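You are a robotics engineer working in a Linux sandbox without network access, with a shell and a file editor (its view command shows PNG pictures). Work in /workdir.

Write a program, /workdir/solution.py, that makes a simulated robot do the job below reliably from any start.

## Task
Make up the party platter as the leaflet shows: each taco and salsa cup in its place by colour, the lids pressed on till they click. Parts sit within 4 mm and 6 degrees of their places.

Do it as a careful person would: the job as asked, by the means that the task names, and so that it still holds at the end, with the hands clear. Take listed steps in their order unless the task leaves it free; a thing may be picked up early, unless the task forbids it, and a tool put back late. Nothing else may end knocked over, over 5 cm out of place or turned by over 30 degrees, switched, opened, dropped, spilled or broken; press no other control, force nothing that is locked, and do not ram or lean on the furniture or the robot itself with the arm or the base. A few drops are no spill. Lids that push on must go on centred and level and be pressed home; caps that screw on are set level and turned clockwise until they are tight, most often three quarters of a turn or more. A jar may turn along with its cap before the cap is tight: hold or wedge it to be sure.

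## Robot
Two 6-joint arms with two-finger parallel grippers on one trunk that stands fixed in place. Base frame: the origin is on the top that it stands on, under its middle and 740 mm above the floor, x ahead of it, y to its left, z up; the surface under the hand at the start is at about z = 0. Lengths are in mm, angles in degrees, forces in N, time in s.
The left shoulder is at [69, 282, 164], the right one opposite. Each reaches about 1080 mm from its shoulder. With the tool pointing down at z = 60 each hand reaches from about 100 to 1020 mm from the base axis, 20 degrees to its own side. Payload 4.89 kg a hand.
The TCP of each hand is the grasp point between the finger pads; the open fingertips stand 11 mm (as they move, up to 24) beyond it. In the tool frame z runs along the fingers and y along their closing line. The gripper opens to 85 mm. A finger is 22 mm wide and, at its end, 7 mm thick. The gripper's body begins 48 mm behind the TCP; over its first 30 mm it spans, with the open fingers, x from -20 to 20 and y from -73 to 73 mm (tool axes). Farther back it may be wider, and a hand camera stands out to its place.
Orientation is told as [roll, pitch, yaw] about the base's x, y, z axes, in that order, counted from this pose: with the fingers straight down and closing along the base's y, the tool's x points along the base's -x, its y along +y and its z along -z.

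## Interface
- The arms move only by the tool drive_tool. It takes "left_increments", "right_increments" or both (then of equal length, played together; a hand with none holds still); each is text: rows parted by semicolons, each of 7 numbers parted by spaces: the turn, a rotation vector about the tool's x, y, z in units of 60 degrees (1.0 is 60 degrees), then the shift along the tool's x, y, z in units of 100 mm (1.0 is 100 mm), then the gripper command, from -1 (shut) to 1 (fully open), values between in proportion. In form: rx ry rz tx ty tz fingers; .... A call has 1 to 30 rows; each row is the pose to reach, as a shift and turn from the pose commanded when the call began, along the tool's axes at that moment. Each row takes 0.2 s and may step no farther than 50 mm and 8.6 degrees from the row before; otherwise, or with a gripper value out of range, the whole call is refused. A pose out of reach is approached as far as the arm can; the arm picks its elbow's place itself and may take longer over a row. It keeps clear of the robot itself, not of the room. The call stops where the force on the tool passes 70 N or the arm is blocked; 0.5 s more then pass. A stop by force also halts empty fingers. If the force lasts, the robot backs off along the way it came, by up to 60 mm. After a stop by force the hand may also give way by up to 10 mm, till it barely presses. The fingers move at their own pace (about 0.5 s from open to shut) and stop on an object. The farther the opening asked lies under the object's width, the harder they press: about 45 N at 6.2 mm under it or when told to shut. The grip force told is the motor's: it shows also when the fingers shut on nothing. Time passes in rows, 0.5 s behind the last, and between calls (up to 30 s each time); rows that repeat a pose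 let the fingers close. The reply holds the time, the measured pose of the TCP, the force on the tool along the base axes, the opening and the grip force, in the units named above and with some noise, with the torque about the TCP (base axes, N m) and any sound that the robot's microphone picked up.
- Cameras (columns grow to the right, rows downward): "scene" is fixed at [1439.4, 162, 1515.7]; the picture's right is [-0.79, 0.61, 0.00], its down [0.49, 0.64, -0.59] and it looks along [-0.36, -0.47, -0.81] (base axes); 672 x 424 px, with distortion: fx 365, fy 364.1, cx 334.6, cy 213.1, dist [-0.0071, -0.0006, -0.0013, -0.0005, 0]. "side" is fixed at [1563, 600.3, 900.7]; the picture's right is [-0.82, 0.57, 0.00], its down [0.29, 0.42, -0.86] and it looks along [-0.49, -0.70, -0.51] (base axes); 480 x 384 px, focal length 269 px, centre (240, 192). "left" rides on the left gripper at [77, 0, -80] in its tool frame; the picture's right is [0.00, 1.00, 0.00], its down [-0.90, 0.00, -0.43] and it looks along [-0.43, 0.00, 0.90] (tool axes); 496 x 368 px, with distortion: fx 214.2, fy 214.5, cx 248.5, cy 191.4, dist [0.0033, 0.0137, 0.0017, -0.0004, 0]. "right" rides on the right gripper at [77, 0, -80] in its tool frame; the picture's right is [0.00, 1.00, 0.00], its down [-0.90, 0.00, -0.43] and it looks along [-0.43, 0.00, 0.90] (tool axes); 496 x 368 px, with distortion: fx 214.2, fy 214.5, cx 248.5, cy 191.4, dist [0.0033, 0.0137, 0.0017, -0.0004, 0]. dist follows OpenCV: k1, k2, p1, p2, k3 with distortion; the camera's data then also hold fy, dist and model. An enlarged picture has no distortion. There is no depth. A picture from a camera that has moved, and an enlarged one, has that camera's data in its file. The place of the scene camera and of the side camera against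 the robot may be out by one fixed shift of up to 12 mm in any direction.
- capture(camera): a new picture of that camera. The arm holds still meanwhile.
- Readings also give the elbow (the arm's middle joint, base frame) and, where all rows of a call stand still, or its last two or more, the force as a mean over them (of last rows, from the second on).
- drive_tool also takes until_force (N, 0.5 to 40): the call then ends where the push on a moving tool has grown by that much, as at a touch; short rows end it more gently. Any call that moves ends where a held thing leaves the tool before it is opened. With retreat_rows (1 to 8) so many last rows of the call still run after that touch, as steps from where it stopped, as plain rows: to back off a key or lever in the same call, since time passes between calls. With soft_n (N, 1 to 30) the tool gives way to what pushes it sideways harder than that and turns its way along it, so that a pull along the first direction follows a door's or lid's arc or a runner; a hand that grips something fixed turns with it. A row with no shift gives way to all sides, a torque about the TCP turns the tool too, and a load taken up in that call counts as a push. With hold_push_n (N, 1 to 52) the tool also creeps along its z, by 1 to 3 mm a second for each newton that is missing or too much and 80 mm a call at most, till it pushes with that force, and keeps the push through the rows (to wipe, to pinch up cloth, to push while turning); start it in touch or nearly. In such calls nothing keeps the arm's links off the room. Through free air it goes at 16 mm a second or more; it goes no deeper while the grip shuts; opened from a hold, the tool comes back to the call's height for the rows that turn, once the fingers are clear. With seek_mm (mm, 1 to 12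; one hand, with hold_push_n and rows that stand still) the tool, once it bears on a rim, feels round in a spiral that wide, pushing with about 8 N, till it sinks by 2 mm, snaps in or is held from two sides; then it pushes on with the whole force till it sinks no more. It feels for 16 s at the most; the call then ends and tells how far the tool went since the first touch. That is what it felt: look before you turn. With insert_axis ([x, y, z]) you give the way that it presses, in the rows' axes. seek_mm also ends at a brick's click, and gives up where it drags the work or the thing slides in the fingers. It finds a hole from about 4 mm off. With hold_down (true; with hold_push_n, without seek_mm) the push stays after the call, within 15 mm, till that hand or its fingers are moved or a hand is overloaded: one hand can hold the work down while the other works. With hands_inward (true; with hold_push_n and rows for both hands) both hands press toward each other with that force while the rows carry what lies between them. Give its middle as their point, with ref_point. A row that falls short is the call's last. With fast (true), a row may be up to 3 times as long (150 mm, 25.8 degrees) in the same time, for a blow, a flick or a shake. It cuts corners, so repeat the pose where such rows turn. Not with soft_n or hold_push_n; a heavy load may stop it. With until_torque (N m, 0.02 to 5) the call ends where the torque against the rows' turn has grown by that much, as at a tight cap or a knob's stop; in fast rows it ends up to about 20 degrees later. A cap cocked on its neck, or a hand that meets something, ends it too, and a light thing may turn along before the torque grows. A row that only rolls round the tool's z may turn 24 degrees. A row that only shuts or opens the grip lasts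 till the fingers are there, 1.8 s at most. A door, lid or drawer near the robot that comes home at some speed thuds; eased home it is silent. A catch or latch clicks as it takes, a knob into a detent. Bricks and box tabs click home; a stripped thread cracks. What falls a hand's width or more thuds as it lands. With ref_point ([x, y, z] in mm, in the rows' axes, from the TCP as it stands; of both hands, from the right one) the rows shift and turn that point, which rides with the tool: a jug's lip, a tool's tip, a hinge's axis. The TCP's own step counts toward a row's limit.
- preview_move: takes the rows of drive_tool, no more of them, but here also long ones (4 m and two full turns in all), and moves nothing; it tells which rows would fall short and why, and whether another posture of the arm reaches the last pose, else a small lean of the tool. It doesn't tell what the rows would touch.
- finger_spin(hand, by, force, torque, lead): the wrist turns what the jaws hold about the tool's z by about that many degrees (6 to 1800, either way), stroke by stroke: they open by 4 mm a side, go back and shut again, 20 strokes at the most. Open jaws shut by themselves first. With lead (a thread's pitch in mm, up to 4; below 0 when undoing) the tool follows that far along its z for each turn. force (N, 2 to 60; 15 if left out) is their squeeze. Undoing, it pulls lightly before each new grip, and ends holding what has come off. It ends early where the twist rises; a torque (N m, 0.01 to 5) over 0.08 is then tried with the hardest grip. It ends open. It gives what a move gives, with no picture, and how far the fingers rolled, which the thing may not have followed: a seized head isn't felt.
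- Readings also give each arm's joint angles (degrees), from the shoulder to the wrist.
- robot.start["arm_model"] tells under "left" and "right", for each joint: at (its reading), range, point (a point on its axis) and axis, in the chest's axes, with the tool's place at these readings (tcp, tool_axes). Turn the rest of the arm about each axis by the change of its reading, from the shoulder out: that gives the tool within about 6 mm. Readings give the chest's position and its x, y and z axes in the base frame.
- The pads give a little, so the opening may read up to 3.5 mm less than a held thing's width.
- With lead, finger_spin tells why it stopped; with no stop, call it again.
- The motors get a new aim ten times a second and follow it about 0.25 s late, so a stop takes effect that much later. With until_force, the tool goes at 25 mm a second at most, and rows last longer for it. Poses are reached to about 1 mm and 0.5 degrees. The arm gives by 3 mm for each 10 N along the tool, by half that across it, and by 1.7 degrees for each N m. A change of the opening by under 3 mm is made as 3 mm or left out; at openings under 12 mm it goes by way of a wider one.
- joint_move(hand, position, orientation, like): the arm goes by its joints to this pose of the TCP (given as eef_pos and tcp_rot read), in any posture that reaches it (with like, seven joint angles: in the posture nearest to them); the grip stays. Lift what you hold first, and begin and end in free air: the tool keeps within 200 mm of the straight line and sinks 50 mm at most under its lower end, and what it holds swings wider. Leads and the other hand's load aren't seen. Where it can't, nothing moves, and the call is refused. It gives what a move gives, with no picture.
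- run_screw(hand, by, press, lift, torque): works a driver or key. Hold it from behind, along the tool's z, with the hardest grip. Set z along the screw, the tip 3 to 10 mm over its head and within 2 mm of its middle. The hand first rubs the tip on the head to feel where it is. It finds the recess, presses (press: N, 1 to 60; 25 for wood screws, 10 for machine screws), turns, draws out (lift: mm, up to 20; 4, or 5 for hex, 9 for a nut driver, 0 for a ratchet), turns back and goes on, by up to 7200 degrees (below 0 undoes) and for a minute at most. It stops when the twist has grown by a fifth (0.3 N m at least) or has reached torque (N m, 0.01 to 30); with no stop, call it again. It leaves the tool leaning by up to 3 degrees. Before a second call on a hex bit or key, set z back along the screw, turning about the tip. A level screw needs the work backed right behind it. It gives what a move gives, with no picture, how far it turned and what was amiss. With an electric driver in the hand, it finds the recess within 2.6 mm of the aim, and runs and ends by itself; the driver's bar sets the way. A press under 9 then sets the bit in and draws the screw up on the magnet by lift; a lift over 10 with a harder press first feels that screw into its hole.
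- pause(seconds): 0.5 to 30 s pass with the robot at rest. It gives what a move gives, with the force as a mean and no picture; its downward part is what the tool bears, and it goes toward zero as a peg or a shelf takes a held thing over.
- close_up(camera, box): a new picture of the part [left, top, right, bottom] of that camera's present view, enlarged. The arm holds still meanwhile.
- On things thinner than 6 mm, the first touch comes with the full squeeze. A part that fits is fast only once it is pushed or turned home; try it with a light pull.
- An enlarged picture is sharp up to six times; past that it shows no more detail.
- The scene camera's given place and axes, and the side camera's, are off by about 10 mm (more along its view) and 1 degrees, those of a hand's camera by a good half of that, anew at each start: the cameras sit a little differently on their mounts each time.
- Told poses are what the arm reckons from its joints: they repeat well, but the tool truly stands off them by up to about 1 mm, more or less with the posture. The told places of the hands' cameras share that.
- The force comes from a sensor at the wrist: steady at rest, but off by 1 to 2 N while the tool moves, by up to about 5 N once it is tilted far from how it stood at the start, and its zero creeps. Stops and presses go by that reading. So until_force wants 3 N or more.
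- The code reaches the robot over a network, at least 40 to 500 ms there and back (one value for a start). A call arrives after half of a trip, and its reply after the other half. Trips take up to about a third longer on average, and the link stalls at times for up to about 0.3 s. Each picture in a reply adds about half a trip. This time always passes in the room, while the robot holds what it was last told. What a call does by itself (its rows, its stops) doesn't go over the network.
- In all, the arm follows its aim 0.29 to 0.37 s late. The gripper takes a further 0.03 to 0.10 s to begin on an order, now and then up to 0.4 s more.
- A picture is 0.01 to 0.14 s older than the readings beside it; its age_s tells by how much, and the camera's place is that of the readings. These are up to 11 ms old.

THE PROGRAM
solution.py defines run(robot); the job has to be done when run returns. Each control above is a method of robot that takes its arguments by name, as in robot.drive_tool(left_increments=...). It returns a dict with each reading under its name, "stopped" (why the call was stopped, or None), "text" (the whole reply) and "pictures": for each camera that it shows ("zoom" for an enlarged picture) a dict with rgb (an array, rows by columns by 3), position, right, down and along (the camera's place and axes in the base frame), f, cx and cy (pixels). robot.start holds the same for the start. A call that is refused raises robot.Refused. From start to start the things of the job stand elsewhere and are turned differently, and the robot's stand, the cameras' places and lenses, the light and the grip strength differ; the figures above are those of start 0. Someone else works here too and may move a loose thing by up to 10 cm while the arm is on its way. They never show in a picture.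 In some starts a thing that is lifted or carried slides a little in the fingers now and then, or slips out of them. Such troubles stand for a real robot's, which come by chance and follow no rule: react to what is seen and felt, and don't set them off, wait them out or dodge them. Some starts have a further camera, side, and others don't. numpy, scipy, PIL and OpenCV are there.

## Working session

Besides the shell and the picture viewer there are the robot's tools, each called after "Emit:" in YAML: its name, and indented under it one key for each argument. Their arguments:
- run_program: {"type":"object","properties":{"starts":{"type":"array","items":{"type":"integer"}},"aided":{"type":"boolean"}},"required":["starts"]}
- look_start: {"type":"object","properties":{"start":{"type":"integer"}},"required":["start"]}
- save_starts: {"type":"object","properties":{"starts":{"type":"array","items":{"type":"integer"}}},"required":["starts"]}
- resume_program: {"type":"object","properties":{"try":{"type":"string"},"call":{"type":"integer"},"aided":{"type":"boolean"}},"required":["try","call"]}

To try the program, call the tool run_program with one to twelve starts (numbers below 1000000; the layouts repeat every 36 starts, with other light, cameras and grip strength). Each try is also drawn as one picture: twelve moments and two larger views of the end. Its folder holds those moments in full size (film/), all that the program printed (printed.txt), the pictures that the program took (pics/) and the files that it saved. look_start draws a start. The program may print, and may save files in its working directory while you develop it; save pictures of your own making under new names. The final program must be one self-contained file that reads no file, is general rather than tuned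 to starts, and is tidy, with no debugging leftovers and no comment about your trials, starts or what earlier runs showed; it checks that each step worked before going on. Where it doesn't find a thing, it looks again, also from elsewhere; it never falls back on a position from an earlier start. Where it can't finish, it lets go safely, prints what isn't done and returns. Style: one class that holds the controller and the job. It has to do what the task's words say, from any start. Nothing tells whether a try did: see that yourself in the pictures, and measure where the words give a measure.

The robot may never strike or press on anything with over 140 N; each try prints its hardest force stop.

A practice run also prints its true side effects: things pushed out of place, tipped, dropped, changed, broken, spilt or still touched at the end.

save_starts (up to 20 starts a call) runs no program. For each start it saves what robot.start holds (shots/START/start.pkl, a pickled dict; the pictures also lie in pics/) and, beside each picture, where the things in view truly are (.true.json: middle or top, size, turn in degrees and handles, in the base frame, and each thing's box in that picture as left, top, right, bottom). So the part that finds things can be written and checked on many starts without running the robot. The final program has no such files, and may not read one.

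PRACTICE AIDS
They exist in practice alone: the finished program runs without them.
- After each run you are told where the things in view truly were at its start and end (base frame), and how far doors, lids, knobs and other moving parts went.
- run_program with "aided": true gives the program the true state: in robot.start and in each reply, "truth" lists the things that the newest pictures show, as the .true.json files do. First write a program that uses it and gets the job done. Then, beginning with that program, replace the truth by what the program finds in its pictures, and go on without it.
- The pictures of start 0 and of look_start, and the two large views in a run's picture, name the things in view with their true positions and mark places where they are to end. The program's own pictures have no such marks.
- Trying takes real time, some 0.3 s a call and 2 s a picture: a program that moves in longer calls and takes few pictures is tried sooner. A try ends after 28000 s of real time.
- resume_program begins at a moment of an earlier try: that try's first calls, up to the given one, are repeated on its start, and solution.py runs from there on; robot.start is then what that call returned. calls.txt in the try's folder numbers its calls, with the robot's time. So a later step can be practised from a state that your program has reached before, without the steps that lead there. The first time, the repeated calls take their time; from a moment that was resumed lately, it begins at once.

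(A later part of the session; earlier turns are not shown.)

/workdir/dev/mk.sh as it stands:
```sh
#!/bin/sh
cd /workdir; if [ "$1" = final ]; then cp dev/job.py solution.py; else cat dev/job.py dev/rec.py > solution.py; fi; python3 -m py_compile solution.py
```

```bash
cd /workdir; sed -n 800,1200p dev/job.py
```

```text
                     if apart(start.pos, like.pos) < within and not self.taken(start, known)]
            if any(found):
                yield max(filter(None, found), key=lambda match: match.support)

    def refine(self, views, part):
        """The pose that best explains some views of a part, found in the last: at rest unless it clearly leans."""
        form = form_of(part)
        views = [view for view in views if self.in_clear(view, self.project(view, spot(part, form.body))).mean() > 0.5]
        if not views:
            return moved(part, support=0)
        sight_line = part.pos - views[-1].position
        pos = part.pos + (self.rest_height(part) + form.foot - part.pos[2]) * sight_line / sight_line[2]
        if fallen(part):
            rot = turn(np.degrees(np.arctan2(part.rot[0, 2], -part.rot[1, 2])), 0, form.tilt)
            level = self.fit(views, moved(part, pos=pos, rot=rot), [10, 10, 0.3, 0, 0, 10])
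            rolls = (-25, 0, 25) if part.kind == "taco" and level.support < 0.7 else ()
            starts = [level] + [moved(part, rot=part.rot @ turn(0, 0, roll)) for roll in rolls]
            leaning = [self.fit(views, start, [10, 10, 6, 8, 8, 10]) for start in starts]
        elif part.kind == "taco":
            starts = [moved(part, pos=pos, rot=turn(heading(part.rot) + flip)) for flip in (0, 180)]
            level = max((self.fit(views, start, [10, 10, 0.7, 0, 0, 10]) for start in starts),
                        key=lambda option: option.support + 0.02 * (option.rot[:, 0] @ part.rot[:, 0]))
            starts = [level] + [moved(part, rot=part.rot @ turn(flip)) for flip in (0, 180) if level.support < 0.7]
            leaning = [self.fit(views, start, [10, 10, 6, 8, 8, 10]) for start in starts]
        else:
            level = self.fit(views, moved(part, pos=pos, rot=np.eye(3)), [10, 10, 0.3, 0, 0, 0])
            rots = [part.rot] + [spin(18 * axis) for axis in circle(1, 0, 4)] if level.support < 0.8 else []
            leaning = [self.fit(views, moved(part, rot=rot), [10, 10, 6, 10, 10, 0]) for rot in rots]
        leaning = [one for one in leaning if tilt(one.rot) > form.level or abs(one.pos[2] - level.pos[2]) > 7]
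        best = max([level] + leaning, key=lambda option: option.support + 0.08 * (option is level))
        return moved(best, views=views)

    def taken(self, part, others):
        """Whether a find may really be some other thing: a known part, a ring or a picture on the leaflet."""
        local = (part.pos - self.station.pos) @ self.station.rot
        if part.kind != "taco" and part.colour not in HUES:
            others = others + [place for place in self.places if place.kind == "cup"]
        return (local[0] < -125 and abs(local[1]) < 215) or any(apart(part.pos, other.pos) < 30 for other in others)

    def locate(self, view, part):
        """Brings a part's pose up to date from a close view, also if it has been moved; False if it doesn't show."""
        for lying in (False, True):
            near = None if lying else self.match(view, part, 12)
            finds = filter(None, [near, *self.matches(view, part, lying, self.others(part), 140)])
            find = max(finds, key=lambda find: find.support + 0.15 * (find is near), default=None)
            if find:
                find = self.refine(part.views[-1:] * bool(apart(find.pos, part.pos) < 6) + [view], find)
            if find and find.support >= CREDIBLE:
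                part.pos, part.rot, part.support, part.views = find.pos, find.rot, find.support, find.views
                return True
        return False

    def find_again(self, hand, part):
        """Looks for a part round its last pose, from where a hand is and then from other sides."""
        if self.locate(self.look(hand), part):
            return True
        frame = moved(self.station, pos=part.pos * [1, 1, 0])
        return any(self.locate(view, part) for pose in SECOND_LOOKS for view in self.looks(hand, frame, [pose]))

    def survey(self):
        """Looks over the station with both hands, each time from other sides, and lists the loose parts."""
        swing = (0, -45, 45, -90)[self.surveys % 4]
        self.surveys += 1
        views, finds = [], []
        for hand, poses in SURVEY_POSES.items():
            views += self.looks(hand, self.station, np.add(poses, (0, 0, 0, swing, 0)))
        self.parts = [part for part in self.parts if part.place or self.taken(part, [])]
        for lying, least in ((False, CERTAIN), (True, CREDIBLE)):
            wanted = [thing(kind, colour, BOARD_Z * UP) for kind in KINDS for colour in sorted(set(self.missing(kind)))]
            for like, view in product(wanted, views):
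                known = self.parts + [find for find in finds if find.support > CERTAIN]
                finds += [self.refine([other for other in views if other is not view] + [view], match)
                          for match in self.matches(view, like, lying, known)]
            for find in sorted(finds, key=lambda find: -find.support):
                if find.support > least and find.colour in self.missing(find.kind) and not self.taken(find, self.parts):
                    self.parts.append(find)

    def missing(self, kind):
        """The colours of the parts of a kind whose whereabouts aren't known."""
        colours = [place.colour for place in self.places if place.kind == kind]
        for part in self.parts:
            if part.kind == kind:
                colours.remove(part.colour)
        return colours

    # Handling parts

    def pick_up(self, part):
        """Comes down on a part, looking at it all the way, and grips it; returns the grip's plan."""
        plan, stage = self.plan_grip(part), "high"
        for _ in range(12):
            hand, form, touched = plan.hand, form_of(part), False
            if stage == "high":
                self.openings[hand] = form.opening
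                self.travel(hand, (plan.pos + HOVER * UP, plan.rot))
            elif stage == "low":
                self.line_up(hand, plan.pos + form.low * UP, plan.rot)
            else:
                self.drive(hand, [(plan.pos + form.low * UP, plan.rot)])
                touched = self.drive(hand, [(plan.pos, plan.rot)], 5, until_force=4)
            seen = self.locate(self.look(hand), part)
            if not seen and stage == "high":
                raise Setback("it isn't where it was seen")
            before, plan = plan, self.plan_grip(part, plan)
            same = seen and plan.hand == hand and form_of(part) is form and np.trace(plan.rot.T @ before.rot) > 2.97
            shift = apart(plan.pos, before.pos)
            if stage == "down" and same and shift < 3.5 and self.poses[hand][0][2] < plan.pos[2] + 3.5:
                if touched:
                    self.lift(hand, 1.5)
                break
            stage = {"high": "low", "low": "down", "down": "high"}[stage] if same and shift < 15 else "high"
        else:
            raise Setback("the fingers didn't get round it")
        self.release = form.opening
        self.set_fingers(hand, form.squeeze)
        if not self.gripping(hand) or abs(self.widths[hand] - form.width) > 5:
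            raise Setback("the fingers didn't close on it")
        (pos, rot), held = self.poses[hand], plan.rot.T @ part.rot
        bearing = (spot(part, form.bearing * UP) - pos) @ rot * [1, 0, 1]
        part.grip = SimpleNamespace(pos=bearing - form.bearing * held[:, 2], rot=held)
        part.plan, part.views, self.load = plan, [], part
        return plan

    def follow_load(self, hand):
        pos, rot = self.poses[hand]
        self.load.pos, self.load.rot = pos + rot @ self.load.grip.pos, rot @ self.load.grip.rot

    def check_grip(self, view):
        """Measures how far the load has slid in the fingers."""
        part, (pos, rot) = self.load, self.poses[view.hand]
        self.follow_load(view.hand)
        seen = self.fit([view], part, [1.2, 1.2, 2, 2, 2, 0.5], (3, 2, 1.5, 1))
        if seen.support > CREDIBLE:
            part.grip.pos = (seen.pos - pos) @ rot

    def set_down(self, hand, pos, rot):
        """Lowers the load to pos; tells whether it got there without being held up by something."""
        end = self.pose_for(self.load, pos, rot)
        if apart(self.poses[hand][0], end) > 8:
            self.travel(hand, (end + 16 * UP, rot))
        else:
            self.line_up(hand, end + 16 * UP, rot, 15)
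        self.drive(hand, [(end - 3 * UP, rot)], 2.5, until_force=3)
        return self.poses[hand][0][2] < end[2] + 7

    def put_in(self, place):
        """Sets the right hand's load in its place, after a look at how it is held and at the platter."""
        # A clear lid is looked at in front of the platter, where the plain board shows through it.
        offset = {"taco": (0, 0, 62), "cup": (0, 0, 22), "lid": (62, 0, 12)}[place.kind]
        for attempt in range(3):
            rot = self.platter.rot @ DOWN
            self.travel("right", (self.pose_for(self.load, place.pos + self.platter.rot @ offset, rot), rot))
            view = self.look("right")
            self.check_grip(view)
            if attempt != 1 and not self.platter_stays(view):
                self.follow_platter()
            elif self.set_down("right", place.pos, rot):
                return
        raise Setback("it doesn't go down into its place")

    def put_aside(self, hand, goal):
        """Sets the load down on a free spot near a goal; where something holds it up, on another."""
        tried = []
        for _ in range(4):
            pos, rot = self.plan_rest(self.load, goal, tried)
            if self.set_down(hand, pos, rot):
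                return
            tried.append(pos)

    def let_go(self, hand):
        """Opens the fingers, if they are shut on a part or were, and draws them off it along their length."""
        if self.load:
            self.follow_load(hand)
            part, self.load = self.load, None
            part.pos = np.r_[part.pos[:2], self.rest_height(part)]
        opening, self.release = self.release, None
        if opening:
            self.set_fingers(hand, opening)
        pos, rot = self.poses[hand]
        back = pos - 30 * rot[:, 2]
        self.drive(hand, [(back, rot), (back + np.clip(150 - back[2], 0, 55) * UP, rot)])

    def recover(self, hand):
        """Ends a move that went wrong: what the hand still holds is set down on a free spot."""
        try:
            if self.load and self.gripping(hand):
                self.put_aside(hand, self.poses[hand][0])
        except Setback as setback:
            print("Setting it down:", setback)
        self.let_go(hand)

    def bring(self, part, place):
        """Moves a part to its place or, if the grip is awkward, to where the right hand can take it well.

        Tells whether the part is seen afterwards; one that isn't has to be searched for.
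        """
        try:
            plan = self.pick_up(part)
            if plan.hand == "right" and plan.direct:
                self.put_in(place)
            else:
                self.put_aside(plan.hand, place.pos)
            self.let_go(plan.hand)
        except Setback as setback:
            print(f"Moving the {self.name(place)}: {setback}")
            self.recover(self.working)
        seen = self.find_again(self.working, part)
        self.parts = self.others(part) + [part] * seen
        return seen

    def press(self, lid, place):
        """Presses a lid that lies on its cup, harder step by step, till it clicks."""
        rot, top = self.platter.rot @ DOWN, place.pos + (12 + fingertip(20)) * UP
        self.openings["right"] = 20
        self.travel("right", (top + 50 * UP, rot))
        self.set_fingers("right", 20)
        self.drive("right", [(top + 12 * UP, rot)])
        touched = self.drive("right", [(top - 6 * UP, rot)], 1.5, until_force=4)
        level = touched and self.poses["right"][0][2] < top[2] + 2.2
        for _ in range(10 * level):
            if self.clicked or self.reading["right_ft_force"][2] > 50:
                break
            pos, facing = self.poses["right"]
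            self.drive("right", [(pos - 3 * UP, facing)] * 3, 1.5, until_force=40)
        self.lift("right", 80)
        self.parts = self.others(lid) + [lid] * touched

    # The job

    @staticmethod
    def name(place):
        return f"{place.colour} {place.kind}" if place.colour else place.kind

    def seated(self, part, place, tolerance):
        """Whether a part is in its place as far as is known; whether a lid lies level there is left to the touch."""
        off, above = apart(part.pos, place.pos), abs(part.pos[2] - place.pos[2])
        if part.kind == "lid":
            return off < 5 and above < 10
        turned = abs(wrap(2 * (heading(part.rot) - heading(self.platter.rot)))) / 2 if part.kind == "taco" else 0
        return off < tolerance + 0.7 * (part.kind == "cup") and above < 5 and max(turned, tilt(part.rot)) < 5

    def content(self, place):
        return next((part for part in self.parts if part.place is place), None)

    def fill(self, place):
        """Works on a place till the right part is seen in it or, for a lid, has clicked."""
        self.clicked, last_survey = False, self.surveys + 4
        for attempt in range(ATTEMPTS):
            if attempt in (3, 6) or place.colour in self.missing(place.kind) and self.surveys < last_survey:
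                self.survey()
            while not self.loose(place) and self.surveys < last_survey:
                self.survey()
            if not self.loose(place):
                return
            part = min(self.loose(place), key=lambda part: apart(part.pos, place.pos))
            seen = self.bring(part, place)
            seated = self.seated(part, place, min(2.2 + 0.4 * attempt, 3.3))
            if place.kind == "lid" and seated and not self.clicked:
                self.press(part, place)
            if self.clicked if place.kind == "lid" else seen and seated:
                part.place, self.parts = place, self.others(part) + [part]
                return

    def loose(self, place):
        return [part for part in self.parts if self.name(part) == self.name(place) and not part.place]

    def strays(self, kind):
        """Looks over the platter; returns the placed parts of a kind that neither of two views shows in place."""
        placed, strays = [part for part in self.parts if part.kind == kind and part.place and not part.closed], []
        for y in RING_YS:
            doubtful = [part for part in placed if abs(part.place.offset[1] - y) <= 50]
            for pose in ((25, y, 160, 0, 0), (45, y, 150, 25, 0)):
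                for view in self.looks("right", self.platter, [pose] if doubtful else []):
                    if not self.platter_stays(view):
                        self.follow_platter()
                    doubtful = [part for part in doubtful
                                if not (self.locate(view, part) and self.seated(part, part.place, 3.3))]
            strays += doubtful
        return strays

    def arrange(self, kind):
        """Fills the places for a kind of part in their order, then checks them all and puts right what is amiss."""
        for _ in range(3):
            for place in self.places:
                if place.kind == kind and not self.content(place):
                    self.fill(place)
            strays = self.strays(kind)
            if not strays:
                return
            for part in strays:
                part.place = None

    def close_cups(self):
        """Presses a lid onto each open cup that is in its ring, where the cup has come to stand."""
        for ring, place in zip(self.places[-6:-3], self.places[-3:]):
            cup = self.content(ring)
            if cup and not cup.closed:
                place.pos = np.r_[cup.pos[:2], LID_Z]
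                self.fill(place)
                cup.closed = bool(self.content(place))

    def undone(self):
        return [self.name(place) for place in self.places if not self.content(place)] if self.places else ["everything"]

    def withdraw(self):
        """Sets down what is still held and parks the hand that was at work."""
        try:
            if self.load:
                self.recover(self.working)
            if self.working:
                self.park(self.working)
        except Setback as setback:
            print("Drawing back:", setback)

    def run(self):
        """Follows the leaflet's steps, twice if something is left; tacos can slide, so they are checked again last."""
        for _ in range(2):
            try:
                if not self.places:
                    self.set_up()
                self.arrange("taco")
                self.arrange("cup")
                self.close_cups()
                self.arrange("taco")
            except Setback as setback:
                print("Interrupted:", setback)
            self.withdraw()
            if not self.undone():
                print("The platter is made up.")
                return
        print("Not done:", ", ".join(self.undone()))


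def run(robot):
    PlatterJob(robot).run()
```

```bash
cd /workdir; cat dev/rec.py; cp dev/job.py dev/job_v5.py; sh dev/mk.sh; ls -la solution.py
```

```text
# ---- practice recorder (not part of the final program)
import pickle as _pk, time as _tm, traceback as _tb
class _Rec:
    def __init__(s, r):
        s.r = r; s.Refused = r.Refused; s.start = r.start; s.log = [('start', {}, r.start)]; s.truth = r.start.get('truth'); s.t = 0; s.n = 0
    def __getattr__(s, k):
        def f(**kw):
            out = getattr(s.r, k)(**kw); s.log.append((k, kw, out)); s.n += 1
            s.truth = out.get('truth') or s.truth; s.t = out.get('t', s.t)
            for key in out:
                if 'leant' in key: print('!!! LEANT', s.n, key, out[key], out.get('right_eef_pos'), out.get('right_tcp_rot'))
            if s.n > 700: raise KeyboardInterrupt
            if out.get('heard') and out['heard'] != 'snap': print('!!! heard', s.n, out['heard'])
            return out
        return f
class _Job(PlatterJob):
    def err(s, part):
        T = [t for t in (s.robot.truth or []) if (t['name'].endswith('taco') if part.kind == 'taco' else ('lid' in t['name']) if part.kind == 'lid' else 'salsa' in t['name'])]
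        if not T: return ''
        c = spot(part, [0, 0, {'taco': 29, 'cup': 17, 'lid': 6.5}[part.kind]])
        t = min(T, key=lambda t: np.linalg.norm(c - t['centre']))
        return 'err%s T%d/%d' % (np.round(c - t['centre'], 1), tilt(part.rot), t.get('tilt', 0)) + (' y%.0f' % wrap(heading(part.rot) + 90 - t['yaw']) if part.kind == 'taco' else '')
    def say(s, *a): s.lines.append(' '.join(map(str, (s.robot.n, *a))))
    def loc(s, p): return np.round((p - s.station.pos) @ s.station.rot).astype(int)
    def locate(s, view, part):
        old = part.pos; ok = super().locate(view, part)
        s.say('  locate', part.kind, part.colour, ok, s.loc(part.pos), 'd%.1f' % apart(old, part.pos), 's%.2f' % part.support, 'T%.0f' % tilt(part.rot), s.err(part))
        if not ok or apart(old, part.pos) > 12: print(s.lines[-1])
        return ok
    def survey(s):
        super().survey()
        for p in s.parts: s.say('  survey', p.kind, p.colour, s.loc(p.pos), 's%.2f' % p.support, 'T%.0f' % tilt(p.rot), 'h%.0f' % heading(p.rot), len(p.views))
        print(s.robot.n, 'survey', s.surveys, 'missing', [s.missing(k) for k in KINDS])
    def pick_up(s, part):
        p = super().pick_up(part); h = p.hand
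        s.say('grip', h, 'yaw %.0f lean %d cost %.0f' % (heading(p.rot @ DOWN), p.lean, p.cost), 'w', s.widths[h], 'f', s.reading[h + '_gripper_force'], np.round(part.grip.pos, 1))
        if p.cost > 70 or p.lean: print(s.lines[-1])
        return p
    def check_grip(s, view):
        old = s.load.grip.pos; super().check_grip(view); s.follow_load(view.hand)
        s.say('  held', np.round(s.load.grip.pos - old, 1), s.err(s.load))
    def platter_stays(s, view):
        sight = s.fit([view], s.platter, [5, 5, 0, 0, 0, 1]); ok = super().platter_stays(view)
        s.say('  platter', ok, np.round(sight.pos - s.platter.pos, 1), 's%.2f' % sight.support)
        if not ok: print(s.lines[-1])
        return ok
    def set_down(s, hand, pos, rot):
        ok = super().set_down(hand, pos, rot)
        s.say('  down', hand, s.loc(pos), ok, 'dz %.1f' % (s.poses[hand][0] - s.pose_for(s.load, pos, rot))[2], bool(s.reading['stopped']))
        if not ok: print(s.lines[-1])
        return ok
    def seated(s, part, place, tol):
        ok = super().seated(part, place, tol); s.say('seated', ok, np.round(part.pos - place.pos, 1))
        if not ok and apart(part.pos, place.pos) < 30: print(s.lines[-1], part.kind)
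        return ok
    def press(s, lid, place):
        n = len(s.robot.log); super().press(lid, place); ok = s.clicked
        s.say('press', ok, [(o['right_eef_pos'][2], round(o['right_ft_force'][2])) for k, kw, o in s.robot.log[n:] if 'until_force' in kw])
        if not ok: print(s.lines[-1])
        return ok
def run(robot):
    r = _Rec(robot); j = _Job(r); j.lines = []
    try: j.run()
    finally:
        open('log.txt', 'w').write('\n'.join(j.lines) + '\n')
        _pk.dump(r.log, open('rec.pkl', 'wb')); print('t', r.t, 'calls', r.n)
-rw-r--r-- 1 agent agent 66317 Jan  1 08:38 solution.py
```

Emit:
run_program:
  starts: [38,82,90,52,57,59]
  aided: true

```text
start 38: the program ran to its end; ended at 534 s after 322 calls; force stops 0; side effects: none; picture: runs/030_start38/film.png
truly, at the start (base frame, mm): party platter middle [487.0, -55.0, 37.0], turned 87.0 degrees; yellow taco middle [287.0, -365.0, 41.0], turned -7.0 degrees; purple taco middle [539.0, 247.0, 43.0], turned 177.0 degrees; red taco middle [420.0, 254.0, 43.0], turned 177.0 degrees; yellow taco middle [505.0, -362.0, 43.0], turned 177.0 degrees; purple taco middle [445.0, -358.0, 43.0], turned 177.0 degrees; red taco middle [480.0, 251.0, 43.0], turned 177.0 degrees; red salsa cup middle [589.0, -397.0, 29.0], turned 41.0 degrees; green salsa cup middle [638.0, -224.0, 29.0], turned 87.0 degrees; white salsa cup middle [633.0, -309.0, 29.0], turned 87.0 degrees; cup lid middle [685.0, 21.0, 18.0], turned 111.0 degrees; cup lid middle [661.0, 180.0, 18.0], turned 87.0 degrees; cup lid middle [651.0, 294.0, 18.0], turned -128.0 degrees; taco rail middle [480.0, 251.0, 34.0], turned 177.0 degrees; green prep board middle [427.0, -52.0, 6.0], turned 87.0 degrees; platter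 leaflet middle [261.0, -42.0, 145.0], turned 87.0 degrees
truly, at the end (base frame, mm): party platter middle [487.0, -55.0, 37.0], turned 87.0 degrees; yellow taco middle [446.0, -21.0, 50.0], turned 87.0 degrees; purple taco middle [450.0, 37.0, 50.0], turned 87.0 degrees; red taco middle [453.0, 96.0, 50.0], turned 87.0 degrees; yellow taco middle [436.0, -203.0, 50.0], turned 86.0 degrees; purple taco middle [438.0, -142.0, 50.0], turned 87.0 degrees; red taco middle [442.0, -83.0, 50.0], turned 87.0 degrees; red salsa cup middle [547.0, -159.0, 36.0], turned 38.0 degrees; green salsa cup middle [553.0, -59.0, 36.0], turned 84.0 degrees; white salsa cup middle [558.0, 41.0, 36.0], turned 83.0 degrees; cup lid middle [547.0, -159.0, 53.0], turned 108.0 degrees; cup lid middle [553.0, -59.0, 53.0], turned 125.0 degrees; cup lid middle [558.0, 41.0, 53.0], turned -88.0 degrees; taco rail middle [445.0, -358.0, 34.0], turned 177.0 degrees; loose red shirt middle [378.0, 497.0, 44.0], its own corners (two of the hem, then the upper outer ends) [[473.0, 507.0, 5.0], [368.0, 478.0, 2.0], [458.0, 627.0, 12.0], [448.0, 438.0, 1.0]], the middle of its top edge [267.0, 530.0, 5.0], 12% lying open; taco rail middle [480.0, 251.0, 34.0], turned 177.0 degrees
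40 survey 1 missing [[], [], []]
98   down right [-43  30  21] False dz 7.4 True
102   down right [-43  30  21] False dz 8.4 True
124 seated False [-1.8 -1.4 -0. ] taco
The platter is made up.
t 533.5 calls 322

start 82: the program ran to its end; ended at 583 s after 352 calls; force stops 0; side effects: none; picture: runs/030_start82/film.png
truly, at the start (base frame, mm): party platter middle [494.0, -69.0, 37.0], turned 88.0 degrees; yellow taco middle [399.0, -371.0, 43.0], turned 178.0 degrees; purple taco middle [539.0, 235.0, 43.0], turned 178.0 degrees; red taco middle [420.0, 239.0, 43.0], turned 178.0 degrees; yellow taco middle [519.0, -375.0, 43.0], turned 178.0 degrees; purple taco middle [459.0, -373.0, 43.0], turned 178.0 degrees; red taco middle [479.0, 237.0, 43.0], turned 178.0 degrees; red salsa cup middle [643.0, -429.0, 29.0], turned -128.0 degrees; green salsa cup middle [659.0, -146.0, 29.0], turned 33.0 degrees; white salsa cup middle [729.0, -330.0, 22.0], turned 37.0 degrees; cup lid middle [702.0, 82.0, 18.0], turned -141.0 degrees; cup lid middle [616.0, 162.0, 18.0], turned -9.0 degrees; cup lid middle [634.0, 337.0, 13.0], turned -108.0 degrees; taco rail middle [479.0, 237.0, 34.0], turned 178.0 degrees; loose red shirt middle [378.0, 497.0, 44.0], its own corners (two of the hem, then the upper outer ends) [[473.0, 506.0, 5.0], [368.0, 478.0, 2.0], [459.0, 626.0, 12.0], [448.0, 437.0, 1.0]], the middle of its top edge [267.0, 530.0, 5.0], 12% lying open; taco rail middle [459.0, -373.0, 34.0], turned 178.0 degrees
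truly, at the end (base frame, mm): party platter middle [494.0, -69.0, 37.0], turned 88.0 degrees; yellow taco middle [447.0, -218.0, 50.0], turned 88.0 degrees; purple taco middle [454.0, 22.0, 50.0], turned 88.0 degrees; red taco middle [456.0, 81.0, 50.0], turned 88.0 degrees; yellow taco middle [452.0, -38.0, 50.0], turned 88.0 degrees; purple taco middle [448.0, -158.0, 50.0], turned 88.0 degrees; red taco middle [450.0, -98.0, 50.0], turned 88.0 degrees; red salsa cup middle [556.0, -171.0, 36.0], turned -129.0 degrees; green salsa cup middle [559.0, -72.0, 36.0], turned 30.0 degrees; white salsa cup middle [563.0, 28.0, 36.0], turned -21.0 degrees; cup lid middle [556.0, -171.0, 53.0], turned -99.0 degrees; cup lid middle [559.0, -72.0, 53.0], turned -41.0 degrees; cup lid middle [563.0, 28.0, 53.0], turned -66.0 degrees; taco rail middle [459.0, -373.0, 34.0], turned 178.0 degrees; loose red shirt middle [378.0, 497.0, 44.0], its own corners (two of the hem, then the upper outer ends) [[473.0, 506.0, 5.0], [368.0, 478.0, 2.0], [459.0, 626.0, 12.0], [448.0, 437.0, 1.0]], the middle of its top edge [267.0, 530.0, 5.0], 12% lying open; green prep board middle [434.0, -67.0, 6.0], turned 88.0 degrees
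39 survey 1 missing [[], ['white'], []]
183 survey 2 missing [[], ['white'], []]
200 survey 3 missing [[], [], []]
208 grip right yaw 173 lean 90 cost 100 w 51.2 f 18.2 [-31.    0.   11.6]
315 grip left yaw 90 lean -15 cost 68 w 57.5 f 17.7 [ 0.5  0.  21.4]
The platter is made up.
t 583.3 calls 352

start 90: the program ran to its end; ended at 584 s after 306 calls; force stops 0; side effects: none; picture: runs/030_start90/film.png
truly, at the start (base frame, mm): party platter middle [485.0, -152.0, 37.0], turned 86.0 degrees; yellow taco middle [286.0, -448.0, 41.0], turned 166.0 degrees; purple taco middle [539.0, 150.0, 43.0], turned 176.0 degrees; red taco middle [419.0, 158.0, 43.0], turned 176.0 degrees; yellow taco middle [500.0, -459.0, 43.0], turned 176.0 degrees; purple taco middle [440.0, -455.0, 43.0], turned 176.0 degrees; red taco middle [479.0, 154.0, 43.0], turned 176.0 degrees; red salsa cup middle [596.0, -517.0, 29.0], turned -109.0 degrees; green salsa cup middle [668.0, -327.0, 29.0], turned 54.0 degrees; white salsa cup middle [629.0, -407.0, 29.0], turned 86.0 degrees; cup lid middle [655.0, -3.0, 18.0], turned 86.0 degrees; cup lid middle [660.0, 82.0, 18.0], turned 86.0 degrees; cup lid middle [636.0, 207.0, 18.0], turned 164.0 degrees; taco rail middle [479.0, 154.0, 34.0], turned 176.0 degrees; taco rail middle [440.0, -455.0, 34.0], turned 176.0 degrees; green prep board middle [425.0, -148.0, 6.0], turned 86.0 degrees
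truly, at the end (base frame, mm): party platter middle [485.0, -152.0, 37.0], turned 86.0 degrees; yellow taco middle [444.0, -121.0, 50.0], turned 86.0 degrees; purple taco middle [447.0, -59.0, 50.0], turned 87.0 degrees; red taco middle [451.0, 0.0, 50.0], turned 86.0 degrees; yellow taco middle [433.0, -299.0, 50.0], turned 86.0 degrees; purple taco middle [435.0, -239.0, 50.0], turned 86.0 degrees; red taco middle [440.0, -181.0, 50.0], turned 86.0 degrees; red salsa cup middle [543.0, -257.0, 36.0], turned -131.0 degrees; green salsa cup middle [550.0, -157.0, 36.0], turned 50.0 degrees; white salsa cup middle [555.0, -57.0, 36.0], turned 63.0 degrees; cup lid middle [543.0, -257.0, 53.0], turned 82.0 degrees; cup lid middle [550.0, -157.0, 53.0], turned 83.0 degrees; cup lid middle [555.0, -57.0, 53.0], turned -158.0 degrees; taco rail middle [440.0, -455.0, 34.0], turned 176.0 degrees; green prep board middle [425.0, -148.0, 6.0], turned 86.0 degrees; loose red shirt middle [378.0, 397.0, 44.0], its own corners (two of the hem, then the upper outer ends) [[473.0, 406.0, 5.0], [368.0, 378.0, 2.0], [459.0, 526.0, 12.0], [448.0, 337.0, 1.0]], the middle of its top edge [267.0, 430.0, 5.0], 12% lying open
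39 survey 1 missing [[], [], []]
146 grip right yaw 105 lean 30 cost 162 w 50.5 f 17.9 [-15.4   0.   38.6]
189 grip right yaw -30 lean -15 cost 23 w 51.3 f 18.5 [ 9.2 -0.  41.2]
The platter is made up.
t 583.6 calls 306

start 52: the program ran to its end; ended at 438 s after 280 calls; force stops 0; side effects: none; picture: runs/030_start52/film.png
truly, at the start (base frame, mm): party platter middle [497.0, -62.0, 37.0], turned 90.0 degrees; yellow taco middle [412.0, -367.0, 43.0], turned 180.0 degrees; purple taco middle [532.0, 243.0, 43.0], turned 180.0 degrees; red taco middle [412.0, 243.0, 43.0], turned 180.0 degrees; yellow taco middle [532.0, -367.0, 43.0], turned 180.0 degrees; purple taco middle [472.0, -367.0, 43.0], turned 180.0 degrees; red taco middle [472.0, 243.0, 43.0], turned 180.0 degrees; red salsa cup middle [617.0, -408.0, 29.0], turned -30.0 degrees; green salsa cup middle [680.0, -155.0, 29.0], turned 19.0 degrees; white salsa cup middle [700.0, -255.0, 29.0], turned -58.0 degrees; cup lid middle [662.0, 54.0, 18.0], turned 1.0 degrees; cup lid middle [626.0, 184.0, 18.0], turned 38.0 degrees; cup lid middle [679.0, 301.0, 18.0], turned -173.0 degrees; taco rail middle [472.0, 243.0, 34.0], turned 180.0 degrees; green prep board middle [437.0, -62.0, 6.0], turned 90.0 degrees; platter leaflet middle [270.0, -62.0, 145.0], turned 90.0 degrees
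truly, at the end (base frame, mm): party platter middle [497.0, -62.0, 37.0], turned 90.0 degrees; yellow taco middle [454.0, -212.0, 50.0], turned 90.0 degrees; purple taco middle [454.0, 28.0, 50.0], turned 90.0 degrees; red taco middle [454.0, 88.0, 50.0], turned 90.0 degrees; yellow taco middle [454.0, -33.0, 50.0], turned 90.0 degrees; purple taco middle [453.0, -153.0, 50.0], turned 90.0 degrees; red taco middle [454.0, -92.0, 50.0], turned 90.0 degrees; red salsa cup middle [562.0, -161.0, 36.0], turned -30.0 degrees; green salsa cup middle [562.0, -61.0, 36.0], turned 18.0 degrees; white salsa cup middle [562.0, 38.0, 36.0], turned -59.0 degrees; cup lid middle [562.0, -161.0, 53.0], turned 1.0 degrees; cup lid middle [562.0, -61.0, 53.0], turned 38.0 degrees; cup lid middle [562.0, 38.0, 53.0], turned 142.0 degrees; taco rail middle [472.0, -367.0, 34.0], turned -180.0 degrees; loose red shirt middle [378.0, 497.0, 44.0], its own corners (two of the hem, then the upper outer ends) [[473.0, 506.0, 5.0], [368.0, 478.0, 2.0], [459.0, 626.0, 12.0], [448.0, 437.0, 1.0]], the middle of its top edge [267.0, 530.0, 5.0], 12% lying open; green prep board middle [437.0, -62.0, 6.0], turned 90.0 degrees
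40 survey 1 missing [[], [], []]
The platter is made up.
t 438.0 calls 280

start 57: the program ran to its end; ended at 562 s after 294 calls; force stops 0; side effects: none; picture: runs/030_start57/film.png
truly, at the start (base frame, mm): party platter middle [498.0, -64.0, 37.0], turned 89.0 degrees; yellow taco middle [349.0, -384.0, 41.0], turned 14.0 degrees; purple taco middle [538.0, 240.0, 43.0], turned 179.0 degrees; red taco middle [418.0, 242.0, 43.0], turned 179.0 degrees; yellow taco middle [528.0, -369.0, 43.0], turned 179.0 degrees; purple taco middle [468.0, -368.0, 43.0], turned 179.0 degrees; red taco middle [478.0, 241.0, 43.0], turned 179.0 degrees; red salsa cup middle [644.0, -424.0, 29.0], turned -3.0 degrees; green salsa cup middle [676.0, -180.0, 29.0], turned 90.0 degrees; white salsa cup middle [658.0, -256.0, 29.0], turned 34.0 degrees; cup lid middle [680.0, 53.0, 18.0], turned -32.0 degrees; cup lid middle [662.0, 178.0, 18.0], turned 89.0 degrees; cup lid middle [637.0, 311.0, 18.0], turned 86.0 degrees; green prep board middle [438.0, -63.0, 6.0], turned 89.0 degrees; taco rail middle [478.0, 241.0, 34.0], turned 179.0 degrees; platter leaflet middle [272.0, -60.0, 145.0], turned 89.0 degrees
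truly, at the end (base frame, mm): party platter middle [498.0, -64.0, 37.0], turned 89.0 degrees; yellow taco middle [456.0, -33.0, 50.0], turned 89.0 degrees; purple taco middle [457.0, 27.0, 50.0], turned 89.0 degrees; red taco middle [458.0, 87.0, 50.0], turned 89.0 degrees; yellow taco middle [452.0, -213.0, 50.0], turned 89.0 degrees; purple taco middle [453.0, -153.0, 50.0], turned 89.0 degrees; red taco middle [455.0, -94.0, 50.0], turned 89.0 degrees; red salsa cup middle [562.0, -164.0, 36.0], turned -3.0 degrees; green salsa cup middle [562.0, -65.0, 36.0], turned 89.0 degrees; white salsa cup middle [565.0, 35.0, 36.0], turned 33.0 degrees; cup lid middle [562.0, -164.0, 53.0], turned -33.0 degrees; cup lid middle [562.0, -65.0, 53.0], turned 132.0 degrees; cup lid middle [565.0, 35.0, 53.0], turned 130.0 degrees; taco rail middle [468.0, -368.0, 34.0], turned 179.0 degrees; loose red shirt middle [378.0, 497.0, 44.0], its own corners (two of the hem, then the upper outer ends) [[473.0, 506.0, 5.0], [368.0, 478.0, 2.0], [459.0, 626.0, 12.0], [448.0, 437.0, 1.0]], the middle of its top edge [267.0, 530.0, 5.0], 12% lying open; green prep board middle [438.0, -63.0, 6.0], turned 89.0 degrees
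40 survey 1 missing [[], [], []]
The platter is made up.
t 561.3 calls 294

start 59: the program ran to its end; ended at 450 s after 279 calls; force stops 0; side effects: none; picture: runs/030_start59/film.png
truly, at the start (base frame, mm): party platter middle [499.0, -70.0, 37.0], turned 90.0 degrees; yellow taco middle [414.0, -375.0, 43.0], turned 180.0 degrees; purple taco middle [534.0, 235.0, 43.0], turned 180.0 degrees; red taco middle [414.0, 235.0, 43.0], turned 180.0 degrees; yellow taco middle [534.0, -375.0, 43.0], turned 180.0 degrees; purple taco middle [474.0, -375.0, 43.0], turned 180.0 degrees; red taco middle [474.0, 235.0, 43.0], turned 180.0 degrees; red salsa cup middle [701.0, -343.0, 29.0], turned -161.0 degrees; green salsa cup middle [668.0, -125.0, 29.0], turned 55.0 degrees; white salsa cup middle [675.0, -264.0, 29.0], turned 89.0 degrees; cup lid middle [692.0, 47.0, 18.0], turned -121.0 degrees; cup lid middle [635.0, 187.0, 18.0], turned -25.0 degrees; cup lid middle [685.0, 284.0, 18.0], turned 133.0 degrees; taco rail middle [474.0, 235.0, 34.0], turned 180.0 degrees; taco rail middle [474.0, -375.0, 34.0], turned 180.0 degrees; green prep board middle [439.0, -70.0, 6.0], turned 90.0 degrees
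truly, at the end (base frame, mm): party platter middle [499.0, -70.0, 37.0], turned 90.0 degrees; yellow taco middle [456.0, -220.0, 50.0], turned 90.0 degrees; purple taco middle [455.0, 19.0, 50.0], turned 90.0 degrees; red taco middle [456.0, 80.0, 50.0], turned 90.0 degrees; yellow taco middle [457.0, -39.0, 50.0], turned 90.0 degrees; purple taco middle [455.0, -160.0, 50.0], turned 90.0 degrees; red taco middle [456.0, -100.0, 50.0], turned 90.0 degrees; red salsa cup middle [564.0, -170.0, 36.0], turned -161.0 degrees; green salsa cup middle [564.0, -71.0, 36.0], turned 56.0 degrees; white salsa cup middle [565.0, 30.0, 36.0], turned 89.0 degrees; cup lid middle [564.0, -170.0, 53.0], turned -120.0 degrees; cup lid middle [564.0, -71.0, 53.0], turned -25.0 degrees; cup lid middle [565.0, 30.0, 53.0], turned 89.0 degrees; taco rail middle [474.0, -375.0, 34.0], turned 180.0 degrees; loose red shirt middle [378.0, 497.0, 44.0], its own corners (two of the hem, then the upper outer ends) [[473.0, 507.0, 5.0], [368.0, 478.0, 2.0], [458.0, 627.0, 12.0], [448.0, 438.0, 1.0]], the middle of its top edge [267.0, 530.0, 5.0], 12% lying open; green prep board middle [439.0, -70.0, 6.0], turned 90.0 degrees
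40 survey 1 missing [[], [], []]
The platter is made up.
t 450.4 calls 279
```

```bash
cd /workdir
awk '$1>=75 && $1<=135' runs/030_start38/log.txt | grep -v survey; sed -n 88,112p runs/030_start38/calls.txt | cut -c1-220
```

```text
75   locate taco red True [-25 304  14] d0.4 s0.80 T0 err[-1.2  0.6 -0.4] T0/0 y-0
78   locate taco red True [-25 304  13] d0.2 s0.72 T0 err[-1.2  0.4 -0.5] T0/0 y-0
79 grip right yaw 87 lean 0 cost 6 w 37.8 f 9.2 [-0.9 -0.  67.5]
81   held [0.6 0.  0.4] err[-0.9  1.6 -0.5] T0/1 y-0
81   platter True [-0.   0.2  0. ] s0.24
83   down right [-43 -30  21] True dz -0.7 True
86   locate taco red True [-44 -31  21] d1.1 s0.82 T0 err[-0.5  1.  -0.1] T0/0 y-0
86 seated True [-0.7 -0.7 -0.1]
88   locate taco yellow True [-182 -321   12] d0.4 s0.80 T0 err[0.2 0.8 0.1] T0/0 y-0
90   locate taco yellow True [-182 -321   12] d0.1 s0.82 T0 err[ 0.3  0.9 -0. ] T0/0 y-0
93   locate taco yellow True [-182 -321   12] d0.2 s0.74 T0 err[ 0.5  0.9 -0.3] T0/0 y-0
94 grip right yaw -97 lean 0 cost -8 w 37.8 f 11.0 [ 0.6  0.  66.7]
96   held [0. 0. 0.] err[-0.7 -1.4  1.4] T0/4 y-0
96   platter True [-0.3  0.1  0. ] s0.22
98   down right [-43  30  21] False dz 7.4 True
100   held [0. 0. 0.] err[-1.3 -1.4  1.8] T0/5 y0
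102   down right [-43  30  21] False dz 8.4 True
104   held [0. 0. 0.] err[-0.4 -1.2  1.4] T0/4 y0
104   platter True [-0.   0.1  0. ] s0.19
106   down right [-43  30  21] True dz 6.4 True
109   locate taco yellow True [-43  31  21] d2.2 s0.85 T0 err[-0.7  0.9  0.1] T0/0 y-0
109 seated True [-0.2  1.3  0.1]
111   locate taco purple True [ 35 304  14] d0.8 s0.49 T0 err[-0.2  0.8 -0.1] T0/0 y-1
113   locate taco purple True [ 35 304  14] d0.3 s0.73 T0 err[-0.5  1.  -0.4] T0/0 y-0
116   locate taco purple True [ 35 304  14] d0.2 s0.65 T0 err[-0.5  0.8 -0.2] T0/0 y-0
117 grip right yaw 87 lean 0 cost -9 w 37.8 f 9.4 [-0.4 -0.  66.7]
119   held [-0.1 -0.8  2.7] err[ 0.1  1.5 -1.4] T0/4 y-0
119   platter True [-0.2 -0.2  0. ] s0.21
121   down right [-43  90  21] True dz -1.6 True
124   locate taco purple True [-45  88  21] d2.7 s0.64 T0 err[-1.9  1.  -0. ] T0/0 y-1
124 seated False [-1.8 -1.4 -0. ]
126   locate taco purple True [-45  88  21] d0.2 s0.65 T0 err[-1.7  1.  -0. ] T0/0 y-1
128   locate taco purple True [-44  88  21] d0.1 s0.63 T0 err[-1.6  0.9 -0.1] T0/0 y-1
131   locate taco purple True [-45  88  21] d0.3 s0.54 T0 err[-1.9  1.  -0.2] T0/0 y-1
132 grip right yaw -4 lean 0 cost 0 w 38.2 f 10.7 [ 0.6 -0.  67.7]
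134   held [-0.9  0.1  0.9] err[-0.3  0.9 -0.6] T0/1 y-0
134   platter True [-0.2 -0.3  0. ] s0.22
88 169.6 s capture
89 171.5 s drive_tool
90 171.7 s capture
91 173.0 s drive_tool
92 175.0 s drive_tool
93 175.2 s capture
94 177.8 s drive_tool
95 183.6 s drive_tool
96 183.8 s capture
97 185.8 s drive_tool
98 187.7 s drive_tool
99 189.6 s drive_tool
100 189.8 s capture
101 191.7 s drive_tool
102 193.4 s drive_tool
103 195.3 s drive_tool
104 195.4 s capture
105 197.4 s drive_tool
106 199.4 s drive_tool
107 201.1 s drive_tool
108 202.7 s drive_tool
109 202.9 s capture
110 206.9 s drive_tool
111 207.1 s capture
112 209.0 s drive_tool
```

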